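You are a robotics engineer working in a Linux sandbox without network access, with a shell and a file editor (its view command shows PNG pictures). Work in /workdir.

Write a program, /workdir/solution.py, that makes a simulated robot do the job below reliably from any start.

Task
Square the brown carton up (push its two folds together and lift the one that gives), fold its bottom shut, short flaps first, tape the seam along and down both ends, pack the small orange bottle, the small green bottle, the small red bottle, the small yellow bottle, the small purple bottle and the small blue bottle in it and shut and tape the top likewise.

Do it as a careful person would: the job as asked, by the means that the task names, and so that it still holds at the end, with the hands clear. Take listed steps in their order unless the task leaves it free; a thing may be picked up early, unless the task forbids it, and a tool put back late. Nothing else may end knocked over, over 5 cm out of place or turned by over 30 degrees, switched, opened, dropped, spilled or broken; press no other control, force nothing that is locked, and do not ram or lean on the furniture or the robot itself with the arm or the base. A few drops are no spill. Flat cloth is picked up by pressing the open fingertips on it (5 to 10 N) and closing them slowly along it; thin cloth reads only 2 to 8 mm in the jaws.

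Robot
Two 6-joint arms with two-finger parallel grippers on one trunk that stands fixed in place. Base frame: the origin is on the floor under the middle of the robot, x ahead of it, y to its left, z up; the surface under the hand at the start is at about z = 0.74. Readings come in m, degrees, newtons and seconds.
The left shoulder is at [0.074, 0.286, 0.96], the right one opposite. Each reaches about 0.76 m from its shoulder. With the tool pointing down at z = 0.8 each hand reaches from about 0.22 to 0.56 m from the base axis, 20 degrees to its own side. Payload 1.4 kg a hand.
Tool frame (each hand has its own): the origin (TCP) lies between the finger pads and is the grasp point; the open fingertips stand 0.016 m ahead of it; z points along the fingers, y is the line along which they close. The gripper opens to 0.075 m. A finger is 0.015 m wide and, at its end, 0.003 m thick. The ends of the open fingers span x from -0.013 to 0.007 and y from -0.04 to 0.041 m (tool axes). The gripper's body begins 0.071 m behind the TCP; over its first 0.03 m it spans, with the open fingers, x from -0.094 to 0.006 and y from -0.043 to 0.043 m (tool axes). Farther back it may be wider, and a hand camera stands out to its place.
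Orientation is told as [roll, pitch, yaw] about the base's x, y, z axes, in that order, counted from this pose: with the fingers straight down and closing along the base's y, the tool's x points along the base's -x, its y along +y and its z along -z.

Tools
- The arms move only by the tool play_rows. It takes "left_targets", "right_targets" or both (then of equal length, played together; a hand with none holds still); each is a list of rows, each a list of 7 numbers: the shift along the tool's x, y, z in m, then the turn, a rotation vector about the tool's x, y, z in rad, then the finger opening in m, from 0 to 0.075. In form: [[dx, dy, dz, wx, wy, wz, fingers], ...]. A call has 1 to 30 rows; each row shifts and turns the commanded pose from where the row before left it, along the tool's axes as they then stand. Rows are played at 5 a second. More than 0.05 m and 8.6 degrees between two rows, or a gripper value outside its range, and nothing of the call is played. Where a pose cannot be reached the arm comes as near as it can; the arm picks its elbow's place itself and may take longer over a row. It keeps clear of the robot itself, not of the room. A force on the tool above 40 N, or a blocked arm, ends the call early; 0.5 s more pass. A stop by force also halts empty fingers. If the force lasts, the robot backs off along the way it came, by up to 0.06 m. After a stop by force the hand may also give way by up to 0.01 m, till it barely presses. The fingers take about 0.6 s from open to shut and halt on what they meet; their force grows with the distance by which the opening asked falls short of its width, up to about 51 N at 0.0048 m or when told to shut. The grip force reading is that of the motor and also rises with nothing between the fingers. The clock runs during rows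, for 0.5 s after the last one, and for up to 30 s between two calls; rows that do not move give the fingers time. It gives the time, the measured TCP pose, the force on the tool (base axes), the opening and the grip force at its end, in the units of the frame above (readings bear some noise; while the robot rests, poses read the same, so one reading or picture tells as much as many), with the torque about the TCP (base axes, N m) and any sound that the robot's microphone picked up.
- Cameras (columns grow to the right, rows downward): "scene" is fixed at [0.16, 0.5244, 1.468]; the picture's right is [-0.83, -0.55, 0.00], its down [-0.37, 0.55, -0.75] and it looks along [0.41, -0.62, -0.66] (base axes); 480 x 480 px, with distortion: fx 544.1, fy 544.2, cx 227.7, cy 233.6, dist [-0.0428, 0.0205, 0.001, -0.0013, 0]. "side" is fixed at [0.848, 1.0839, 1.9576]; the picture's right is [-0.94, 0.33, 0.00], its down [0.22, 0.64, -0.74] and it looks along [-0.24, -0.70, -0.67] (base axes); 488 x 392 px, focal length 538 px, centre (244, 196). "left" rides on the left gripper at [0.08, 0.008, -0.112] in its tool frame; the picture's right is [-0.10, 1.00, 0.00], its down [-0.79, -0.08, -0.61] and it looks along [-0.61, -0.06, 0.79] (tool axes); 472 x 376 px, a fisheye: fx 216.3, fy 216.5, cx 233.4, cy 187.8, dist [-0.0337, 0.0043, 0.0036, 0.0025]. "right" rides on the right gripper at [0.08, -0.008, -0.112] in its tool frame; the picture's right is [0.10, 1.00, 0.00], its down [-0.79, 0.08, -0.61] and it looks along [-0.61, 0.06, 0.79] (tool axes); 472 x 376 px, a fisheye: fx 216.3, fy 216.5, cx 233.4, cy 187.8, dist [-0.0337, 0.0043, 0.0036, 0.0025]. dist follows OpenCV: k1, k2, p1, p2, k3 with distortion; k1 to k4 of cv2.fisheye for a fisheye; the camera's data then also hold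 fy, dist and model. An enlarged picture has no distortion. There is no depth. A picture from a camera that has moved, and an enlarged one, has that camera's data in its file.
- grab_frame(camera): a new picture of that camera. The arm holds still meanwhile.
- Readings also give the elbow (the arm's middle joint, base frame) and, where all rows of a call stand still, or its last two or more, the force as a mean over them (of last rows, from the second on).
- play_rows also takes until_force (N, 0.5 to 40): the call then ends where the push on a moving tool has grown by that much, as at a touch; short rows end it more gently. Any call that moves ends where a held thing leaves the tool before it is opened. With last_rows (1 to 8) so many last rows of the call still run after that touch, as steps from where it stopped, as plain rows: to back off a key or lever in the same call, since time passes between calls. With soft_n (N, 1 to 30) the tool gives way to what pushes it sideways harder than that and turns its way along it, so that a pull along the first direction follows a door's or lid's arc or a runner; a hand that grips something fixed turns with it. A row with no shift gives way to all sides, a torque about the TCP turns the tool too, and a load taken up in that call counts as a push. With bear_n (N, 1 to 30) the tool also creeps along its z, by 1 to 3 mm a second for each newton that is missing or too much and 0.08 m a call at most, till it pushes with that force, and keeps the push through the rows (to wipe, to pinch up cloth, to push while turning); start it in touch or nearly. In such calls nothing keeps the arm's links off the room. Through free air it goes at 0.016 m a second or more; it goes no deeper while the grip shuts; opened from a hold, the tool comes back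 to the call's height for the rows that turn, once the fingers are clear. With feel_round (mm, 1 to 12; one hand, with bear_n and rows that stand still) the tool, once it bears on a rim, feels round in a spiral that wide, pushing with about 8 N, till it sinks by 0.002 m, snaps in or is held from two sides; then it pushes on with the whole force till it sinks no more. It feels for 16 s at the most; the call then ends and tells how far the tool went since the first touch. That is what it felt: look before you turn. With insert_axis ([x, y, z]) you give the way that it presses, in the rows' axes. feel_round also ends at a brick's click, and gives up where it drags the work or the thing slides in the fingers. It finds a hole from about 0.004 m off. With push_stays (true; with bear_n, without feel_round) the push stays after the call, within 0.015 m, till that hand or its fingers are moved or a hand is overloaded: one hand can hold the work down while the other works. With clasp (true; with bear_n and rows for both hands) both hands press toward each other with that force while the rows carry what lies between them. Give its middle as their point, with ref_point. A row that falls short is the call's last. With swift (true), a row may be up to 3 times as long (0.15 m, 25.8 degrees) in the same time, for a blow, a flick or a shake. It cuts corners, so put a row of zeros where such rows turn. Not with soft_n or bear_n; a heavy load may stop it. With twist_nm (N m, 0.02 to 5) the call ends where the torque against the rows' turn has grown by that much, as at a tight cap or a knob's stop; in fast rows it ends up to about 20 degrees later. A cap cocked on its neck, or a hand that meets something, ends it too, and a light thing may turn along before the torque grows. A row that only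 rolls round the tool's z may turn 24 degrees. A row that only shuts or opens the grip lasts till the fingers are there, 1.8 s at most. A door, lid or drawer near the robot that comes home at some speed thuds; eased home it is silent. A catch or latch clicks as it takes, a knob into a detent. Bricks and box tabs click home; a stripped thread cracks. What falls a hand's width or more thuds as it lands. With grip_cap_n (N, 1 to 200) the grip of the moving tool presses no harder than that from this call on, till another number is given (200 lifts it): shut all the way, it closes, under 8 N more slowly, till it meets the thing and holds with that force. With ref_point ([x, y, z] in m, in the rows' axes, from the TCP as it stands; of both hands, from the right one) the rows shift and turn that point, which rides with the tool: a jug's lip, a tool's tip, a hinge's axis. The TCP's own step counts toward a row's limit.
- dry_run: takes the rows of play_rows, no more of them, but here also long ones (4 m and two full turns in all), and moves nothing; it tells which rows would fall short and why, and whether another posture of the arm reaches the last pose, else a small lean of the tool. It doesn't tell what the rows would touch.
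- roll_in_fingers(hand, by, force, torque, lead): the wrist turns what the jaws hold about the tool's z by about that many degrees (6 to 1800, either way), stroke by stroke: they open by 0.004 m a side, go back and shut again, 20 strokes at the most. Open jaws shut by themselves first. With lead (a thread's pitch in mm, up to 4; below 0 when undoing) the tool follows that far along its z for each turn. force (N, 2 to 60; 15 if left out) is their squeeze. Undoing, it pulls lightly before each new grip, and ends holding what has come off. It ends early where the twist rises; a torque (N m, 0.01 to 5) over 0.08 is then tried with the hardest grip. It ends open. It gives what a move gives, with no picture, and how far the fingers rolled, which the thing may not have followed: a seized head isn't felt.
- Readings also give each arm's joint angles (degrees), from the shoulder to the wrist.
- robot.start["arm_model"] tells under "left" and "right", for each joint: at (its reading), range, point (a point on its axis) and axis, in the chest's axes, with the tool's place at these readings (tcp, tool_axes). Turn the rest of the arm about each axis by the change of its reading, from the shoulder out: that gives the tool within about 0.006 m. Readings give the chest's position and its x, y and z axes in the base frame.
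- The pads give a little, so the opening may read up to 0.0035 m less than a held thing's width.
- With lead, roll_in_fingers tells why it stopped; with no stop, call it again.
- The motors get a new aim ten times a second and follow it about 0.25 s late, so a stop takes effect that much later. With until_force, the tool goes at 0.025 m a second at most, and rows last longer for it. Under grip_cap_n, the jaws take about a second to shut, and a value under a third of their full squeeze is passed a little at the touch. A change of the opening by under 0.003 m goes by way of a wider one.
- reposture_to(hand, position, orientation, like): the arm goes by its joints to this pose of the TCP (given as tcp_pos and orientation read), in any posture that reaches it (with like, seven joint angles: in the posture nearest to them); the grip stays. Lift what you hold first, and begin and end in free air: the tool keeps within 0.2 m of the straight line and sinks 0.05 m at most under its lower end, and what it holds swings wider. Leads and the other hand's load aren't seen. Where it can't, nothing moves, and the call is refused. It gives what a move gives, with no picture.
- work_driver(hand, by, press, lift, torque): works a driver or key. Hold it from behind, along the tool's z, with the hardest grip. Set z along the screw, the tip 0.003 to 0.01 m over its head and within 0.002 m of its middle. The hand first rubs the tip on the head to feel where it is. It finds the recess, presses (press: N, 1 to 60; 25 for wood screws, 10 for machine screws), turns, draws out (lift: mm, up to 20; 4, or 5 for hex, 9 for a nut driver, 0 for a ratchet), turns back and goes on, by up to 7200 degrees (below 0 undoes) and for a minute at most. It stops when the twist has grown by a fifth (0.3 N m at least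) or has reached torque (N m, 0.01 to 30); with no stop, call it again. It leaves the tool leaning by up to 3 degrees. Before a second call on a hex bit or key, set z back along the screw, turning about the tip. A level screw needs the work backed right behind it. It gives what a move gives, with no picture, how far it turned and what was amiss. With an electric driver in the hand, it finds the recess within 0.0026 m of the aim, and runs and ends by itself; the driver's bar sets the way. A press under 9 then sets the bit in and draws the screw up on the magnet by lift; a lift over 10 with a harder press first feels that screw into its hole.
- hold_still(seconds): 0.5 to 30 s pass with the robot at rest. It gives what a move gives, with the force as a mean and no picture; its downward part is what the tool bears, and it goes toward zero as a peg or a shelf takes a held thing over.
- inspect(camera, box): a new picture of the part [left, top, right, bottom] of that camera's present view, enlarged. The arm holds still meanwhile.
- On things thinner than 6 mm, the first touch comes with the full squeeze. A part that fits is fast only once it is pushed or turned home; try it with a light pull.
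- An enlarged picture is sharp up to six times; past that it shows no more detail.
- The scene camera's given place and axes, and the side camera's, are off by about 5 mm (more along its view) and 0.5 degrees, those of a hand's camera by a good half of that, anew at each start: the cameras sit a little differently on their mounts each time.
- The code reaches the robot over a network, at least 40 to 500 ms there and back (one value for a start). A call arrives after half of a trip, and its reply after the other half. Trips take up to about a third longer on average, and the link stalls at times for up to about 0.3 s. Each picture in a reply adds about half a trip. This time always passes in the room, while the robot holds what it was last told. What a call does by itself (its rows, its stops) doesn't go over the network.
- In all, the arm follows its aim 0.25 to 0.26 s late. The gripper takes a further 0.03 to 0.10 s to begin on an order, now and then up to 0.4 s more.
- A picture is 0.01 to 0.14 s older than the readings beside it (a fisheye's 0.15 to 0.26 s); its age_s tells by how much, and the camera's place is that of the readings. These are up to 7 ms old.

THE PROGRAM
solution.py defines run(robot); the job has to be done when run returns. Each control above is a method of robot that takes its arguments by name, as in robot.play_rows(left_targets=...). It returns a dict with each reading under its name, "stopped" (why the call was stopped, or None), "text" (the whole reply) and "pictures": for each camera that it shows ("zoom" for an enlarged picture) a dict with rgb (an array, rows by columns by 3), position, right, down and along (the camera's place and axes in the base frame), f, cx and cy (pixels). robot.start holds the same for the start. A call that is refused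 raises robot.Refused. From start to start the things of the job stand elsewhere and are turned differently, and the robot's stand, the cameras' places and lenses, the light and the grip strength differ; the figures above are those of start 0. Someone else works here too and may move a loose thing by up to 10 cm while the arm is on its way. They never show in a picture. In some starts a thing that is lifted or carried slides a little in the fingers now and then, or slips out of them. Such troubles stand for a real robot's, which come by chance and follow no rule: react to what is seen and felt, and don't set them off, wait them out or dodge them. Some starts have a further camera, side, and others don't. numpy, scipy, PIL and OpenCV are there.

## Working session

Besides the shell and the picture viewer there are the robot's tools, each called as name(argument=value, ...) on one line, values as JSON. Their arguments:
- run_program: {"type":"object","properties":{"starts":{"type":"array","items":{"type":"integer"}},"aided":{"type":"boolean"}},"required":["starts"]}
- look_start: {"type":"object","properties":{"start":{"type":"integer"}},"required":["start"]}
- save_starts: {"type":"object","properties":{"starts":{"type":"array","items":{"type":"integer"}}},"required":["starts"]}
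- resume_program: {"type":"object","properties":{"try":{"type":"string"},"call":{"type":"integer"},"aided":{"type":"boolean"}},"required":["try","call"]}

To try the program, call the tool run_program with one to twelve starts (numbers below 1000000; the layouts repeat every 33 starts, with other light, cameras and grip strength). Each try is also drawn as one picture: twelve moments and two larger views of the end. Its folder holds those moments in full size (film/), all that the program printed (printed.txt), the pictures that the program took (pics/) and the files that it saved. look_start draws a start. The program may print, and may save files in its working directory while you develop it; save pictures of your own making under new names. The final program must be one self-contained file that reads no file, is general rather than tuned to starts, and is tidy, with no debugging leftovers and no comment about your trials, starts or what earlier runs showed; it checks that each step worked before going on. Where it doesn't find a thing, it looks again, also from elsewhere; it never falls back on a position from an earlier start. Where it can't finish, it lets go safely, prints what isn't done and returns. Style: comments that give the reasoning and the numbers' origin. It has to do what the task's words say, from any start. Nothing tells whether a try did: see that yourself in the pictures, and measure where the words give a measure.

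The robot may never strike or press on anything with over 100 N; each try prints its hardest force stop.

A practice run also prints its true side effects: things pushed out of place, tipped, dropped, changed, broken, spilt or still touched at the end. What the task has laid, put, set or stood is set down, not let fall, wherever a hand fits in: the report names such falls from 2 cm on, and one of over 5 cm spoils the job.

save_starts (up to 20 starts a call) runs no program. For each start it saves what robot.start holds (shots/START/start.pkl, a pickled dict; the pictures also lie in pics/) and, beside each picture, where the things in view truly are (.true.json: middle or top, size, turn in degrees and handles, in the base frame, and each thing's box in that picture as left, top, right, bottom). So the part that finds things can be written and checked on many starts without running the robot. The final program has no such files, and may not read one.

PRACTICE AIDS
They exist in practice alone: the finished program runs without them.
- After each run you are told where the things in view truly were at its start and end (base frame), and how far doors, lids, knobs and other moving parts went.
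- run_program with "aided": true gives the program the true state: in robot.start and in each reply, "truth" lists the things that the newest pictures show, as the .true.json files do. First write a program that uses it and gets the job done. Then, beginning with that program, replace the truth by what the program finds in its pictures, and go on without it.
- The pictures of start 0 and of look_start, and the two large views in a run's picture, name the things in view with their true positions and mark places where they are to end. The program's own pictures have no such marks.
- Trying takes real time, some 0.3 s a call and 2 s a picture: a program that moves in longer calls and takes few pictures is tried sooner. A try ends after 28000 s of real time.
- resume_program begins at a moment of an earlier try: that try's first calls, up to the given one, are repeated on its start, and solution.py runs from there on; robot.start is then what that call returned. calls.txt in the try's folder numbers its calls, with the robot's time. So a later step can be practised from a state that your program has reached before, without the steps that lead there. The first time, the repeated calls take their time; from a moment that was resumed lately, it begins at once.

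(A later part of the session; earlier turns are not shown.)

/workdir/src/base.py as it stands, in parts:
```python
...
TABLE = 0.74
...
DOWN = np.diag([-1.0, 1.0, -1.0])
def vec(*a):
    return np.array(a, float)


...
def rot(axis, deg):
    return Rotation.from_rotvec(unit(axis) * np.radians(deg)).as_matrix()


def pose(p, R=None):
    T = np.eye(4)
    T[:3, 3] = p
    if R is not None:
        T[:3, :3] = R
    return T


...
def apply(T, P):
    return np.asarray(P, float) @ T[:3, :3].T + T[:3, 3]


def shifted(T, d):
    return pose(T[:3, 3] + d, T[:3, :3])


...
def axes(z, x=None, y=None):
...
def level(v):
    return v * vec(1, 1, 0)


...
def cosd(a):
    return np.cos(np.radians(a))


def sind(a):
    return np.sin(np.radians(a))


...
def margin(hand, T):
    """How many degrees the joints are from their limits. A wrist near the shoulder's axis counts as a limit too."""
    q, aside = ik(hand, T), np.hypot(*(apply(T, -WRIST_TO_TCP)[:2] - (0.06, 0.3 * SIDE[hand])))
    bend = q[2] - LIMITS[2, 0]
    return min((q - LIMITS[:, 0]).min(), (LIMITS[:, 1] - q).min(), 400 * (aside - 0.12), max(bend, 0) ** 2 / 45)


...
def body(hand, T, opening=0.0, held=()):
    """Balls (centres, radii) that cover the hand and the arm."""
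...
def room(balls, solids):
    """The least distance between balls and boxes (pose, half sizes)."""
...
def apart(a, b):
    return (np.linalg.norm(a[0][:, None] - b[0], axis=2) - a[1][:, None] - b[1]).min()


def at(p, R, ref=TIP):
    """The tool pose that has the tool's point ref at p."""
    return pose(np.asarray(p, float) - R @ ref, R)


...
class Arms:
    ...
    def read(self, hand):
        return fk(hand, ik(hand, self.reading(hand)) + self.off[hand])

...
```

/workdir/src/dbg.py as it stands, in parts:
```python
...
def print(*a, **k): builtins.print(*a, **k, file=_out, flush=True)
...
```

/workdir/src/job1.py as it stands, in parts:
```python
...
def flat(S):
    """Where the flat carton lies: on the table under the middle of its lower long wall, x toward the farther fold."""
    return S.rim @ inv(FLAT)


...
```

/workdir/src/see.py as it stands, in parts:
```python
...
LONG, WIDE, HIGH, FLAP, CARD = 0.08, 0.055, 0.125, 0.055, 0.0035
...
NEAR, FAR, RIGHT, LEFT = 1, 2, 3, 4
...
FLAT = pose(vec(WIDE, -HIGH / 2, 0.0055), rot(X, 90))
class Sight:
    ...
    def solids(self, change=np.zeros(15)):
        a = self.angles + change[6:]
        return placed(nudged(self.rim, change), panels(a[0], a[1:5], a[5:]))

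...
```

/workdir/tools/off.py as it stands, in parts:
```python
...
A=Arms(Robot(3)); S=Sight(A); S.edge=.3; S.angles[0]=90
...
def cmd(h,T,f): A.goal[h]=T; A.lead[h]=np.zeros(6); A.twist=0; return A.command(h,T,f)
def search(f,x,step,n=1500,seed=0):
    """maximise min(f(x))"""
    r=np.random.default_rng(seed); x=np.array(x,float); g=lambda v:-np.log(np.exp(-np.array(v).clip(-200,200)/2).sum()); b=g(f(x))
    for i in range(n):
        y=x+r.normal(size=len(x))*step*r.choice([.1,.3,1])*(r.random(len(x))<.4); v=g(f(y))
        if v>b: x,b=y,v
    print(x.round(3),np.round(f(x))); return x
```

```bash
cd /workdir/tools; cat off.py; echo ------; cat mock.py; echo ------; cat mm dev sum o; echo -----; cat redo.py; nproc; free -g
```

```text
"""offline: the program's names with a stand-in robot"""
import os,sys,pickle
sys.path.insert(0,'/workdir/tools')
from mock import Robot
os.chdir('/tmp'); exec(compile(open('/workdir/solution.py').read(),'solution.py','exec'))
MOCK=True
A=Arms(Robot(3)); S=Sight(A); S.edge=.3; S.angles[0]=90
def place(edge,z): S.edge=edge; S.rim=shifted(work_place(S),z*Z)
def cmd(h,T,f): A.goal[h]=T; A.lead[h]=np.zeros(6); A.twist=0; return A.command(h,T,f)
def search(f,x,step,n=1500,seed=0):
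    """maximise min(f(x))"""
    r=np.random.default_rng(seed); x=np.array(x,float); g=lambda v:-np.log(np.exp(-np.array(v).clip(-200,200)/2).sum()); b=g(f(x))
    for i in range(n):
        y=x+r.normal(size=len(x))*step*r.choice([.1,.3,1])*(r.random(len(x))<.4); v=g(f(y))
        if v>b: x,b=y,v
    print(x.round(3),np.round(f(x))); return x
------
"""kinematic stand-in for smoke tests: mock.py start [start...]"""
import sys,pickle,runpy,json,glob,io,contextlib,time
from an import *
class Robot:
    class Refused(Exception): pass
    def __init__(s,n):
        s.start=pickle.load(open('/workdir/shots/%d/start.pkl'%(n%33),'rb')); s.T={h:rd(s.start,h) for h in HANDS}; s.w={h:.075 for h in HANDS}; s.t=0; s.n=0; s.S=None; s.m={}; s.stage=''
    def reply(s):
        s.n+=1; r=dict(time_s=s.t,stopped=None,text='',pictures=s.start['pictures'])
        for h in HANDS:
            r.update({h+'_tcp_pos':s.T[h][:3,3],h+'_orientation':Rotation.from_matrix(s.T[h][:3,:3]@DOWN).as_euler('xyz',degrees=True),h+'_ft_force':[0,0,0],h+'_moment':[0,0,0],h+'_grip_width':s.w[h],h+'_grip_force':0,h+'_joint angles':np.insert(ik(h,s.T[h]),2,0)})
        return r
    def play_rows(s,**k):
        hs=[h for h in HANDS if h+'_targets' in k]; n=len(k[hs[0]+'_targets']); assert 1<=n<=30; worst=np.ones(3)
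        th=[] if s.S is None or s.S.rim is None else s.S.things()[:-12]
        for i in range(n):
            for h in hs:
                r=np.array(k[h+'_targets'][i]); assert np.linalg.norm(r[:3])<=.05 and np.degrees(np.linalg.norm(r[3:6]))<=8.6 and 0<=r[6]<=.075,r
                s.T[h]=s.T[h]@pose(r[:3],Rotation.from_rotvec(r[3:6]).as_matrix()); s.w[h]=r[6]
            if i%2 and i<n-1: continue
            B=[body(h,s.T[h],s.w[h]) for h in HANDS]; s.m[s.stage]=np.minimum(s.m.get(s.stage,99),[margin(h,s.T[h]) if n<14 else 99 for h in HANDS])
            worst=np.minimum(worst,(apart(*B),min(room(b,FIXED[1:]) for b in B),min(room(B[HANDS.index(h)],th) if not len(s.S.arms.held[h]) and n>1 else 1 for h in hs) if th else 1))
        if (worst<(.008,.015,-.004)).any(): print('   call %d after %s: arms, plate, things'%(s.S.arms.robot.n+1 if s.S else 0,vars(s).get('tag')),(worst*1000).round())
        s.t+=n*.2+.8; return s.reply()
    def __getattr__(s,name):
        def f(**k):
            r=s.reply(); r['pictures']=dict(r['pictures'],zoom=r['pictures']['scene']); return r
        return f
if __name__=='__main__':
    for n in map(int,sys.argv[1:]):
        g={}; exec(compile(open('/workdir/solution.py').read(),'solution.py','exec'),g); g['STARTNO']=n; g['VAR']=n//33%4; g['state']=lambda A,tag='',*a,**k:setattr(r,'tag',tag); g['MOCK']=True; Ar=g['Arms']; Ar.read=(lambda f: lambda s,h: s.goal[h] if h in s.goal else f(s,h))(Ar.read)
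        os.chdir('/tmp'); r=Robot(n); T=things(n); t0=time.time()
        g['check']=g['report']=g['spotted']=lambda *a:None
        def spot(S,name):
            r.S=S
            if not S.bottles and not S.packed: S.bottles={c:vec(*T['small %s bottle'%c]['centre'][:2],.8395) if 'small %s bottle'%c in T else vec(.45,-.45,.8395) for c in g['HUES']}
            return dict(S.bottles)
        def gun(cam):
            if r.S is not None: return r.S.gun
            t=T.get('blue tape gun',dict(centre=[0.537,0.359,0.769],yaw=13)); return pose(t['centre'],rot(Z,t['yaw']))
        g['overlook']=(lambda f: lambda A,S,h,*y:(f(A,S,h,*y),setattr(S,'gun',S.gun if S.gun is not None else gun(0))))(g['overlook']); g['spot_bottles']=spot; g['gun_in']=gun; g['mark']=lambda A,name:(setattr(r,'tag',name),setattr(r,'stage',name))
        pr=g['print']; g['print']=lambda *a:pr(*a,*([r.stage,r.tag] if a[0].strip() in ('parted','twist','limit','tight travel') else [])) if a[0].strip() not in ('packed','gun','spot')  else 0
        if os.environ.get('SKIP'):
            def jump(A,S): g['make_room'](A,S); S.rim,S.angles=shifted(g['work_place'](S),.92*Z),np.r_[90.,np.zeros(8)]; g['rest'](A,*HANDS)
            g['STEPS'][1]=('',jump)
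        g['run'](r); print(' '.join('%s(%d %d)'%(k[:5],*v) for k,v in r.m.items())); print('mock',n,'ok %.0f s %d calls, cpu %.0f'%(r.t,r.n,time.time()-t0))
------
#!/bin/bash
# mm a b : two mocks side by side (SKIP=1 jumps over the squaring)
cd /workdir/tools; for n in "$@"; do python3 mock.py $n > /tmp/m$n 2>&1 & done; wait; for n in "$@"; do cat /tmp/m$n; done
#!/bin/bash
# dev [STOP]: build the practice program
cd /workdir; sed -i "s/^STOP = .*/STOP = ${1:-99}/" src/devrun.py; tools/mk base.py see.py dbg.py job1.py job2.py devrun.py
#!/bin/bash
# sum run : marks and troubles of all its starts
for d in /workdir/runs/$(printf %03d $1)_start*; do echo "--- $(basename $d)"; grep -E "^==|Trouble|GAVE|CRASH|^!!|Error|   heard|leant|slid" $d/out.txt | sed -E 's/ rip/r/g; s/ snap/S/g' | cut -c1-${2:-130} | awk '/^==/{printf "%s%s ", $2, $3; next} {print}'; echo; done
#!/bin/bash
# o run start [from-pattern] : out.txt, compact
sed -n "/${3:-.}/,\$p" /workdir/runs/$(printf %03d $1)_start$2/out.txt | sed -E 's/ -0( |\)|;)/ 0\1/g; s/ -0( |\)|;)/ 0\1/g; s/ 0 0 0 0 err/ err/; s/([ (\[-])0\./\1./g; s/, / /g; s/  +/ /g; s/ w0\.0//g' | cut -c1-${4:-200}
-----
"""offline: restore(run,start,n) sets A,S to the state at call n; pics(...) feeds saved pictures"""
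exec(open('/workdir/tools/off.py').read()); MOCK=False
import glob
from an import log
from cam import load
class Fake:
    def __init__(s): s.n=0; s.q={}
    def grab_frame(s,camera): return {'pictures':{camera:load(s.q[camera])}}
def restore(run,start,n):
    global L,D,PICS
    D='/workdir/runs/%03d_start%d'%(run,start); L=log(D)
    P=[p for p in sorted(glob.glob(D+'/pics/*.png'),key=lambda p:int(os.path.basename(p).split('_')[0])) if '/000_' not in p]
    G=[l for l in L if l['name'] in ('grab_frame','inspect')]; P=P[len(P)-len(G):]
    PICS={l['n']:p for l,p in zip(G,P)}
    l=[l for l in L if l['n']==n][0]; vars(A).update(l['arms']); vars(S).update(l['sight']); TRUTH.clear(); TRUTH.update(l['truth'])
    A.last=[k for k in L if k['n']<=n and 'left_tcp_pos' in k['reply']][-1]['reply']; A.robot=Fake(); A.robot.n=n
def pics(*ns):
    A.robot.q={PICS[n].split('_')[-1][:-4]:PICS[n] for n in ns}; return list(A.robot.q)
2
               total        used        free      shared  buff/cache   available
Mem:               3           0           3           0           0           3
Swap:              0           0           0
```

```bash
cd /workdir/tools; ./o 54 7 | cut -c1-210 | tail -60
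```

```text
 limit right [15. 80. 10. 37. 91. 1.]
 spot blue [ .729 -.122 .852] [ .597 -.255 .74 ] .003
down #129 | r e(4 1 9; 0 -1 0) F(-.7 -.3 9.4) w31.6 | C [.516 .222 .742] y-89 t0 W2
 spot#133 right g(-7 -8; .98) o(-7 -7; .98) y(-10 -1; .88) b(-14 -11; .85)
 look#137 lr q0.91 K(.453 .162 .746; -89) 2 0 0 3 0 err(-1 -3 0; 0) [ .6 -.2 .1 .5 .1 -2.1] [-1. .6 . 1. -.1 -1.1]
dragged #140 | l e(2 3 2; 0 0 0) F(-2.1 3.4 6.3) | r e(1 0 1; 0 0 0) F(1.9 2.1 7.2) | C [.55 .143 .742] y-90 t0 W2
 look#145 slr q0.96 K(.487 .082 .746; -91) 2 0 0 3 0 err(-1 -6 0; 0) [ .6 .2 -. .2 .3 -2.1] [-.8 .7 .1 .8 -.3 -1.1]
 look#151 lr q0.9 K(.486 .081 .746; -91) 2 0 0 3 0 err(-3 -7 0; 0) [ .7 .2 -.1 .3 .3 -2.6] [-.7 .5 -. 1.2 -.1 -1. ]
planted #155 | l e(-6 5 0; 1 1 0) F(-3.8 1.7 8.0) | r e(-6 -2 -1; -1 2 0) F(-1.9 -1.8 7.5) | C [.552 .141 .745] y-92 t2 W2
 twist 158 19
in #158 | l e(3 0 2; 0 -1 0) F(-4.0 -1.3 .9) | r e(-2 -4 -5; 0 1 0) F(-.5 -.6 11.4) | C [.541 .139 .745] y-94 t2 W2
 twist 159 22
arc #160 | l e(-3 4 -10; 1 1 0) F(-4.1 -.7 -5.0) | r e(-1 -1 -2; 0 1 0) F(2.7 .7 10.0) | C [.546 .141 .748] y-95 t4 bB-21 bT-3 W2 fT3
 twist 161 22
!! 162 stopped in row 20 (right hand): the arm was blocked (hand on something outside); the commanded pose is now the measured []
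 twist 163 22
!! 164 stopped in row 4 (right hand): the arm was blocked (hand on something outside); the commanded pose is now the measured o []
Trouble: the arm was blocked (hand on something outside).
end #164 | l e(-0 0 0; 0 0 0) F(-.4 -.8 1.0) | r e(-0 0 0; 0 0 0) F(.8 -.6 .3) | C [.563 .141 .744] y-97 t1 bB-40 W2
 refind None .97 .97
 look#173 s q0.97 K(.492 .088 .746; -101) 2 0 0 -27 0 err(-0 -6 0; 0)
 look#178 slr q0.96 K(.492 .089 .745; -101) 2 0 0 -29 0 err(0 -6 -1; 0) [ .6 -. -.3 .9 -.1 -2.3] [-.8 .6 -.1 1.1 .1 -.4]
 spot#180 right r(-4 -2; .98) p(-6 -1; .93) g(-5 -2; 1.00) y(-6 0; .99) o(-6 -1; .98) b(-8 -1; .86)
 spot#182 right y(-4 -6; 1.02) g(-3 -8; .97) o(-5 -7; .99) b(-6 -11; .99)
gripped blue #191 | r e(4 -1 6; 0 -1 0) F(-1.9 -.3 .2) w31.6 | C [.564 .137 .742] y-101 t0 bB-31 W2
 spot blue [ .594 -.255 .858] [ .447 -.42 .74 ] .015
down #197 | r e(-4 0 0; 0 2 0) F(-.6 .5 6.7) w31.6 | C [.564 .137 .742] y-101 t0 bB-31 W2
 spot#201 right b(-7 -9; .99) r(-7 -12; .96) g(-8 -12; .96) y(-6 -9; .97)
 look#205 lr q0.94 K(.490 .089 .746; -101) 2 0 0 -29 0 err(-2 -6 0; 0) [ .7 .2 -.4 .8 -.2 -2.4] [-.7 .7 -.1 1.2 -.1 -.6]
dragged #208 | l e(-2 4 0; 1 1 0) F(3.7 .4 6.4) | r e(4 -2 0; 0 0 -1) F(-5.1 -.7 4.8) | C [.551 .143 .742] y-89 t0 bB-31 W2
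 look#213 slr q0.95 K(.487 .079 .746; -87) 2 0 0 -29 0 err(-1 -6 0; 0) [ .6 .5 -.5 .6 -.1 -2.4] [-.7 .8 -.1 1.1 -. -.6]
 look#219 lr q0.86 K(.487 .079 .746; -87) 2 0 0 -30 0 err(-1 -7 0; 0) [ .7 .5 -.6 .7 .1 -2.7] [-.7 .6 -.2 1.3 .2 -.2]
 twist 223 20
arc #224 | l e(9 -1 7; 0 -3 1) F(-6.4 .8 -.2) | r e(-12 -5 -5; -1 3 0) F(.2 -1.3 14.5) | C [.549 .143 .745] y-87 t2 bB-68 W2
 twist 225 20
arc #226 | l e(-12 -1 -4; 0 1 0) F(-8.8 1.9 3.0) | r e(-12 -5 -5; -1 3 0) F(-1.0 -2.3 13.6) | C [.549 .143 .745] y-87 t2 bB-74 W2
 twist 227 20
arc #228 | l e(-31 2 -20; 2 6 -1) F(-8.7 .4 3.3) | r e(-10 -5 -6; 0 3 0) F(.4 -2.9 17.1) | C [.55 .143 .744] y-88 t2 bB-83 W2
 twist 230 18
 parted 232 7 28
arc #232 | l e(-4 4 -6; 1 0 0) F(.3 .0 -.7) | r e(-9 -6 -6; 0 2 0) F(-3.4 -1.5 15.9) | C [.551 .144 .745] y-88 t2 bB-49 W2
 look#239 lr q0.88 K(.488 .080 .746; -89) 2 0 0 -48 0 err(-3 -7 0; -1) [ .8 .4 -.4 .7 .3 -2.5] [-1. .7 -.2 1.8 .3 -.1]
 look#245 lr q0.88 K(.488 .080 .746; -89) 2 0 0 -48 0 err(-3 -7 0; -1) [ .8 .3 -.3 .6 .2 -2.6] [-1. .5 -.3 1.9 .2 -.1]
 twist 249 21
!! 250 ['left hrm can: row 4 (row 4: the arm would meet the other arm; short by .006 m and 1.0 degrees)']
Trouble: a pose was out of reach.
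end #250 | l e(-0 0 0; 0 0 0) F(-2.2 1.1 -1.5) | r e(-0 0 0; 0 0 0) F(-.9 -2.0 15.2) | C [.552 .144 .745] y-88 t2 bB-66 W2
 twist 254 19
 refind None .97 .97
 look#260 s q0.97 K(.489 .082 .746; -91) 2 0 0 -41 0 err(-2 -6 0; 0)
 look#265 slr q0.96 K(.490 .082 .746; -91) 2 0 0 -47 0 err(-1 -6 0; 0) [ .7 . -.6 1.1 -. -2.2] [-.9 .6 -.5 1.7 . -.3]
 spot#267 right b(-5 0; 1.01) r(-5 -4; 1.00) p(-7 -3; .95) g(-7 -4; .99) y(-7 -1; .98) o(-7 -3; 1.00)
 look#271 lr q0.85 K(.486 .082 .746; -91) 2 0 0 -48 0 err(-4 -6 0; 0) [ .6 .1 -.5 1.3 .1 -2.3] [-1. .5 -.6 2.2 . -.4]
 twist 283 17
 twist 284 22
!! 285 ['left hrm can: row 4 (row 4: the arm would meet the other arm; short by .006 m and 1.0 degrees)']
Trouble: a pose was out of reach.
end #285 | l e(-0 0 0; 0 0 0) F(-2.5 2.4 -1.7) | r e(-0 0 0; 0 0 0) F(.7 -2.7 14.9) | C [.553 .142 .745] y-91 t2 bB-66 W2
 twist 289 20
GAVE UP
```

```bash
cd /workdir/tools; cat > /tmp/p1.py <<'E'
exec(open('/workdir/tools/off.py').read())
def setup(x,y):
    S.rim=pose(vec(x,y,TABLE),rot(Z,-88))@pose(-WIDE*X)@FLAT; S.angles=np.r_[2.,np.zeros(8)]
def terms(v,x,y,show=False):
    setup(x,y); F=flat(S); away=F[:3,1]
    back,right,yaw,py,sb,sl=v
    pin=F@at(vec(.128,py/1000,.01),rot(X,back)@rot(Y,right)@axes(-Z,x=-Y)@rot(Z,yaw))
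    hinge=apply(F,vec(.125,-HIGH/2,0.0)); out=[]
    for a in (-1,20,60,90,118):
        p=hinge+FLAP*(sind(a)*Z-cosd(a)*away)+.006*Z if a>0 else hinge-.07*away+.003*Z
        T=at(p,F[:3,:3]@rot(X,sb)@rot(Y,-sl)@DOWN); b=min(1.5*a,65-a); f=5.4*(cosd(b)*away+sind(b)*Z)
        w=np.interp(a,(30,60),(1.2/(.118-py/1000),9))
        cl=cmd('left',T,f); cr=cmd('right',pin,-w*Z-.6*level(f)); tw=A.twist
        S.angles[RIGHT]=-a; fl=S.solids()[7:8]
        out.append([apart(body('left',T),body('right',pin))*1000-8,apart(body('left',cl),body('right',cr))*1000-3,room(body('right',pin),fl)*1000-5,
            margin('right',pin)-5,margin('right',shifted(pin,.04*Z))-2,margin('left',T)-5,margin('left',cl),(19-tw)*2,38-np.degrees(np.arccos(-pin[2,2]))+6])
    return np.min(out,0)
for x,y in ((.48,.075),(.48,-.015),(.545,.075),(.545,.02),(.545,-.015)):
    print(x,y,'now',terms((np.interp(x,(.46,.56),(8,28)),32,0,26,28,15),x,y).round())
    search(lambda v:terms((*v,28,15),x,y),(10,30,-30,26),np.array([6,6,25,6]),350)
E
python3 - < /tmp/p1.py
```

```text
0.48 0.075 now [10. 13. 15. 48. 49. 49. 54.  4. 10.]
[ -2.127  31.559 -11.337   6.281] [16. 15. 29. 18. 17. 49. 54. 15. 12.]
0.48 -0.015 now [ 9.  9. 15. 54. 54. 58. 63.  8. 10.]
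[ 0.341 33.891 -2.65  26.336] [13. 11. 29. 34. 32. 58. 63. 13. 10.]
0.545 0.075 now [ 9.  3. -1. 41. 42. 59. 63. -3.  4.]
[10.47  35.381  3.924  3.363] [10.  9. 17. 12. 12. 59. 63. 10.  7.]
0.545 0.02 now [-2. -1. -1. 49. 51. 51. 57. -1.  4.]
[ 8.917 35.493  2.512  8.677] [ 9. 11. 23. 14. 14. 51. 57. 11.  8.]
0.545 -0.015 now [-8. -5. -1. 53. 54. 37. 43. -0.  4.]
[ 4.303 38.652  6.687 -3.982] [ 7. 10. 15. 15. 16. 37. 43. 16.  5.]
```

```bash
cd /workdir/tools; ./o 54 26 | grep -E "^roll |heard|^!!|twist|parted|Trouble|==" | grep -v rolled | cut -c1-150 | sed -n '/2shut/,/3turn/p' | tail -52; echo; ./o 54 10 | grep -E "^roll " | cut -c1-130 | head -19
```

```text
== 2shut @262 t=533
 parted 315 2 4
 parted 318 5 4
 parted 321 3 4
 parted 364 1 4
Trouble: the flap does not go down.
 twist 489 18
roll [-85. 3. -57.] #489 | l e(9 5 3; 0 -1 1) F(-5.5 .5 -4.4) w21.8 | C [.393 .09 .858] y-164 t90 bB90 W86 fB90 lB90 rB90 | G [.23 -.008 .982] y8 t91
 twist 490 20
!! 490 stopped in row 8 (left hand): the arm was blocked; the commanded pose is now the measured one []
 twist 491 20
!! 491 stopped in row 4 (left hand): the arm was blocked; the commanded pose is now the measured one []
roll [-91. 8. -34.] #491 | l e(-0 0 0; 0 0 0) F(-.3 -1.0 -2.7) w21.8 | C [.393 .09 .858] y-164 t90 bB87 W86 fB88 lB90 rB89 | G [.227 -.004 1.006] y10 
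 > heard: rip
 twist 492 18
roll [-54. -3. 29.] #492 | l e(41 7 39; -3 -9 4) F(-.8 .5 -5.4) w21.8 | C [.393 .088 .858] y-164 t90 bB88 W86 fB90 lB90 rB90 | G [.249 -.005 1.057] y1
 > heard: snap
 twist 493 18
roll [-66. -6. 21.] #493 | l e(30 1 3; -3 -6 3) F(.2 .6 -6.0) w21.8 | C [.393 .089 .858] y-164 t90 bB89 W86 fB90 lB90 rB90 | G [.249 -.006 1.058] y-3 
roll [-54. -6. 19.] #494 | l e(17 -2 -3; -2 -4 1) F(-1.2 -.1 -4.6) w21.8 | C [.393 .089 .858] y-164 t90 bB89 W86 fB90 lB90 rB90 | G [.263 -.002 1.059]
roll [-64. 3. 15.] #495 | l e(1 4 -1; 0 0 1) F(-1.9 .1 2.4) w21.8 | C [.393 .089 .858] y-164 t90 bB90 W86 fB90 lB90 rB90 | G [.267 .002 1.066] y3 t92
 > heard: rip
roll [-48. 4. 15.] #496 | l e(2 5 -1; 0 0 1) F(-2.2 -.4 2.1) w21.8 | C [.393 .089 .858] y-164 t90 bB90 W86 fB90 lB90 rB90 | G [.282 .006 1.066] y4 t92
 > heard: rip
roll [-5. 3. 13.] #500 | l e(4 4 -3; 0 0 2) F(-1.9 1.2 .6) w21.8 | C [.393 .087 .858] y-164 t90 bB90 W86 fB90 lB90 rB90 | G [.357 .023 1.08] y-151 t91
 > heard: rip rip rip
roll [38. . 11.] #501 | l e(8 2 -5; 0 -1 2) F(-2.5 .7 -3.3) w21.8 | C [.394 .087 .858] y-164 t90 bB90 W86 fB90 lB90 rB90 | G [.423 .037 1.085] y-159 t
 > heard: rip
roll [86. -8. 7.] #503 | l e(21 -3 -9; 0 -7 2) F(-2.7 .4 -2.8) w21.8 | C [.394 .087 .859] y-164 t90 bB90 W86 fB90 lB90 rB90 | G [.548 .066 1.07] y-162
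roll [91. -3. 8.] #509 | l e(6 -2 -6; 0 -8 2) F(-3.4 -.6 -4.3) w21.8 | C [.393 .088 .858] y-164 t90 bB90 W86 fB90 lB90 rB90 | G [.551 .072 1.07] y-161
 > heard: snap rip
roll [106. -3. 10.] #510 | l e(5 -2 2; 0 -8 2) F(-3.4 .0 -4.7) w21.8 | C [.393 .088 .858] y-164 t90 bB90 W86 fB90 lB90 rB90 | G [.566 .076 1.073] y-16
roll [94. -5. .] #511 | l e(-4 -7 12; -1 -6 1) F(2.1 .9 -1.6) w21.8 | C [.393 .088 .858] y-164 t90 bB90 W86 fB90 lB90 rB90 | G [.562 .075 1.06] y-162 
roll [56. 9. 21.] #512 | l e(-41 -1 39; -2 4 -7) F(.4 .0 -3.4) w21.8 | C [.393 .088 .858] y-164 t90 bB90 W86 fB90 lB90 rB90 | G [.546 .071 1.068] y-17
roll [41. 15. 5.] #513 | l e(-56 1 50; -3 12 -7) F(-1.1 -.4 .3) w21.8 | C [.393 .088 .858] y-164 t90 bB90 W86 fB90 lB90 rB90 | G [.549 .071 1.037] y-1
 > heard: snap rip
roll [27. 8. -.] #514 | l e(-68 -10 67; -4 21 -6) F(-1.3 1.7 6.6) w21.8 | C [.393 .089 .858] y-164 t90 bB90 W86 fB90 lB90 rB90 | G [.554 .065 1.015] y
 > heard: rip
roll [ 67. -20. -6.] #515 | l e(-42 -31 76; -5 15 -1) F(.6 -.4 9.2) w22.4 | C [.393 .089 .858] y-164 t90 bB90 W87 fB90 lB90 rB90 | G [.567 .056 1.04] 
 > heard: rip
roll [ 82. -23. -7.] #516 | l e(-46 -35 77; -6 13 -1) F(-1.6 1.1 11.3) w23.0 | C [.393 .089 .858] y-164 t90 bB90 W87 fB90 lB90 rB90 | G [.558 .055 1.0
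roll [168. -26. -77.] #517 | l e(14 -23 9; -2 -3 0) F(.1 -.6 -3.5) w21.8 | C [.393 .089 .858] y-164 t90 bB90 W87 fB90 lB90 rB90 | G [.58 .059 .999] y-
 > heard: snap
roll [189. -23. -88.] #518 | l e(9 -21 1; -2 -2 0) F(-3.4 -.4 -4.0) w21.8 | C [.393 .089 .858] y-164 t90 bB90 W87 fB90 lB90 rB90 | G [.588 .061 .988] 
roll [211. -24. -89.] #519 | l e(12 -22 2; -2 -2 0) F(.2 -.5 -3.2) w21.8 | C [.393 .089 .858] y-164 t90 bB90 W87 fB90 lB90 rB90 | G [.596 .062 .986] y
 heard rip rip snap rip rip rip rip rip rip snap rip snap rip rip rip snap
== 3turn_over @537 t=1006

roll [-95. 1. -61.] #276 | l e(0 2 -1; 0 0 0) F(-6.1 -2.6 -4.4) w21.7 | C [.364 .08 .858] y-153 t90 bB90 W86 fB90 lB90 rB90 | G [.
roll [-94. -. -35.] #278 | l e(1 0 0; 0 0 0) F(-4.3 -1.5 -5.9) w21.7 | C [.364 .08 .858] y-153 t90 bB90 W86 fB90 lB90 rB90 | G [.2
roll [-93. -. -9.] #280 | l e(2 1 1; -1 0 0) F(-3.8 -2.7 -6.1) w21.7 | C [.364 .08 .858] y-153 t90 bB90 W86 fB90 lB90 rB90 | G [.2
roll [-74. 2. 27.] #282 | l e(18 12 9; 0 -3 3) F(-.1 -.7 -5.9) w21.7 | C [.364 .08 .858] y-153 t90 bB90 W86 fB90 lB90 rB90 | G [.2
roll [-60. 4. 21.] #284 | l e(7 8 -1; 1 -1 1) F(-1.5 1.8 -4.6) w21.7 | C [.364 .08 .858] y-153 t90 bB90 W86 fB90 lB90 rB90 | G [.2
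roll [-54. -. 18.] #286 | l e(11 5 2; 1 -2 1) F(-.9 .2 5.7) w21.7 | C [.364 .08 .858] y-153 t90 bB90 W86 fB90 lB90 rB90 | G [.269 
roll [-40. -1. 17.] #287 | l e(11 4 1; 1 -1 1) F(-1.9 .5 4.7) w21.7 | C [.364 .08 .858] y-153 t90 bB90 W86 fB90 lB90 rB90 | G [.28
roll [-2. -2. 18.] #291 | l e(8 2 2; 1 -2 2) F(-1.2 -.8 3.3) w21.7 | C [.365 .079 .858] y-153 t90 bB90 W86 fB90 lB90 rB90 | G [.34
roll [35. -3. 18.] #292 | l e(6 0 2; 0 -3 2) F(-2.2 -.8 3.2) w21.7 | C [.365 .079 .858] y-153 t90 bB90 W86 fB90 lB90 rB90 | G [.4 
roll [63. -4. 19.] #294 | l e(-1 -5 3; 0 -2 2) F(-1.3 -.9 5.6) w21.7 | C [.365 .079 .858] y-153 t90 bB90 W86 fB90 lB90 rB90 | G [.
roll [80. 1. 19.] #298 | l e(-4 -1 5; 0 -1 2) F(-2.6 -1.5 2.6) w21.7 | C [.365 .08 .858] y-153 t90 bB90 W86 fB90 lB90 rB90 | G [.5
roll [109. 3. -8.] #299 | l e(5 6 -16; 2 -3 3) F(-2.2 -.2 -4.5) w21.7 | C [.365 .079 .858] y-153 t90 bB90 W86 fB90 lB90 rB90 | G [
roll [ 97. 1. -21.] #300 | l e(-2 0 -9; 1 -2 1) F(1.1 .8 -2.8) w21.7 | C [.365 .079 .858] y-153 t90 bB90 W86 fB90 lB90 rB90 | G [.
roll [ 93. -3. -19.] #301 | l e(-1 -4 -1; 1 -1 0) F(2.7 1.9 -4.4) w21.7 | C [.365 .079 .858] y-153 t90 bB90 W86 fB90 lB90 rB90 | G
roll [ 94. -3. -53.] #302 | l e(-0 -3 -8; 0 0 0) F(4.5 1.8 -2.9) w21.7 | C [.365 .08 .858] y-153 t90 bB90 W86 fB90 lB90 rB90 | G [
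roll [ 94. -3. -67.] #303 | l e(0 -3 0; 1 0 0) F(4.9 2.2 -3.0) w21.7 | C [.365 .08 .858] y-153 t90 bB90 W86 fB90 lB90 rB90 | G [.5
roll [111. 1. -84.] #304 | l e(-4 -1 -2; 0 2 0) F(2.3 .5 -4.4) w21.7 | C [.365 .08 .858] y-153 t90 bB90 W86 fB90 lB90 rB90 | G [.5
roll [133. 2. -85.] #305 | l e(-3 1 -1; 0 1 0) F(2.1 .3 -3.5) w21.7 | C [.365 .08 .858] y-153 t90 bB90 W86 fB90 lB90 rB90 | G [.53
roll [160. 1. -85.] #306 | l e(-1 0 1; 0 1 0) F(3.5 .1 -3.7) w21.7 | C [.365 .08 .858] y-153 t90 bB90 W86 fB90 lB90 rB90 | G [.54 
```

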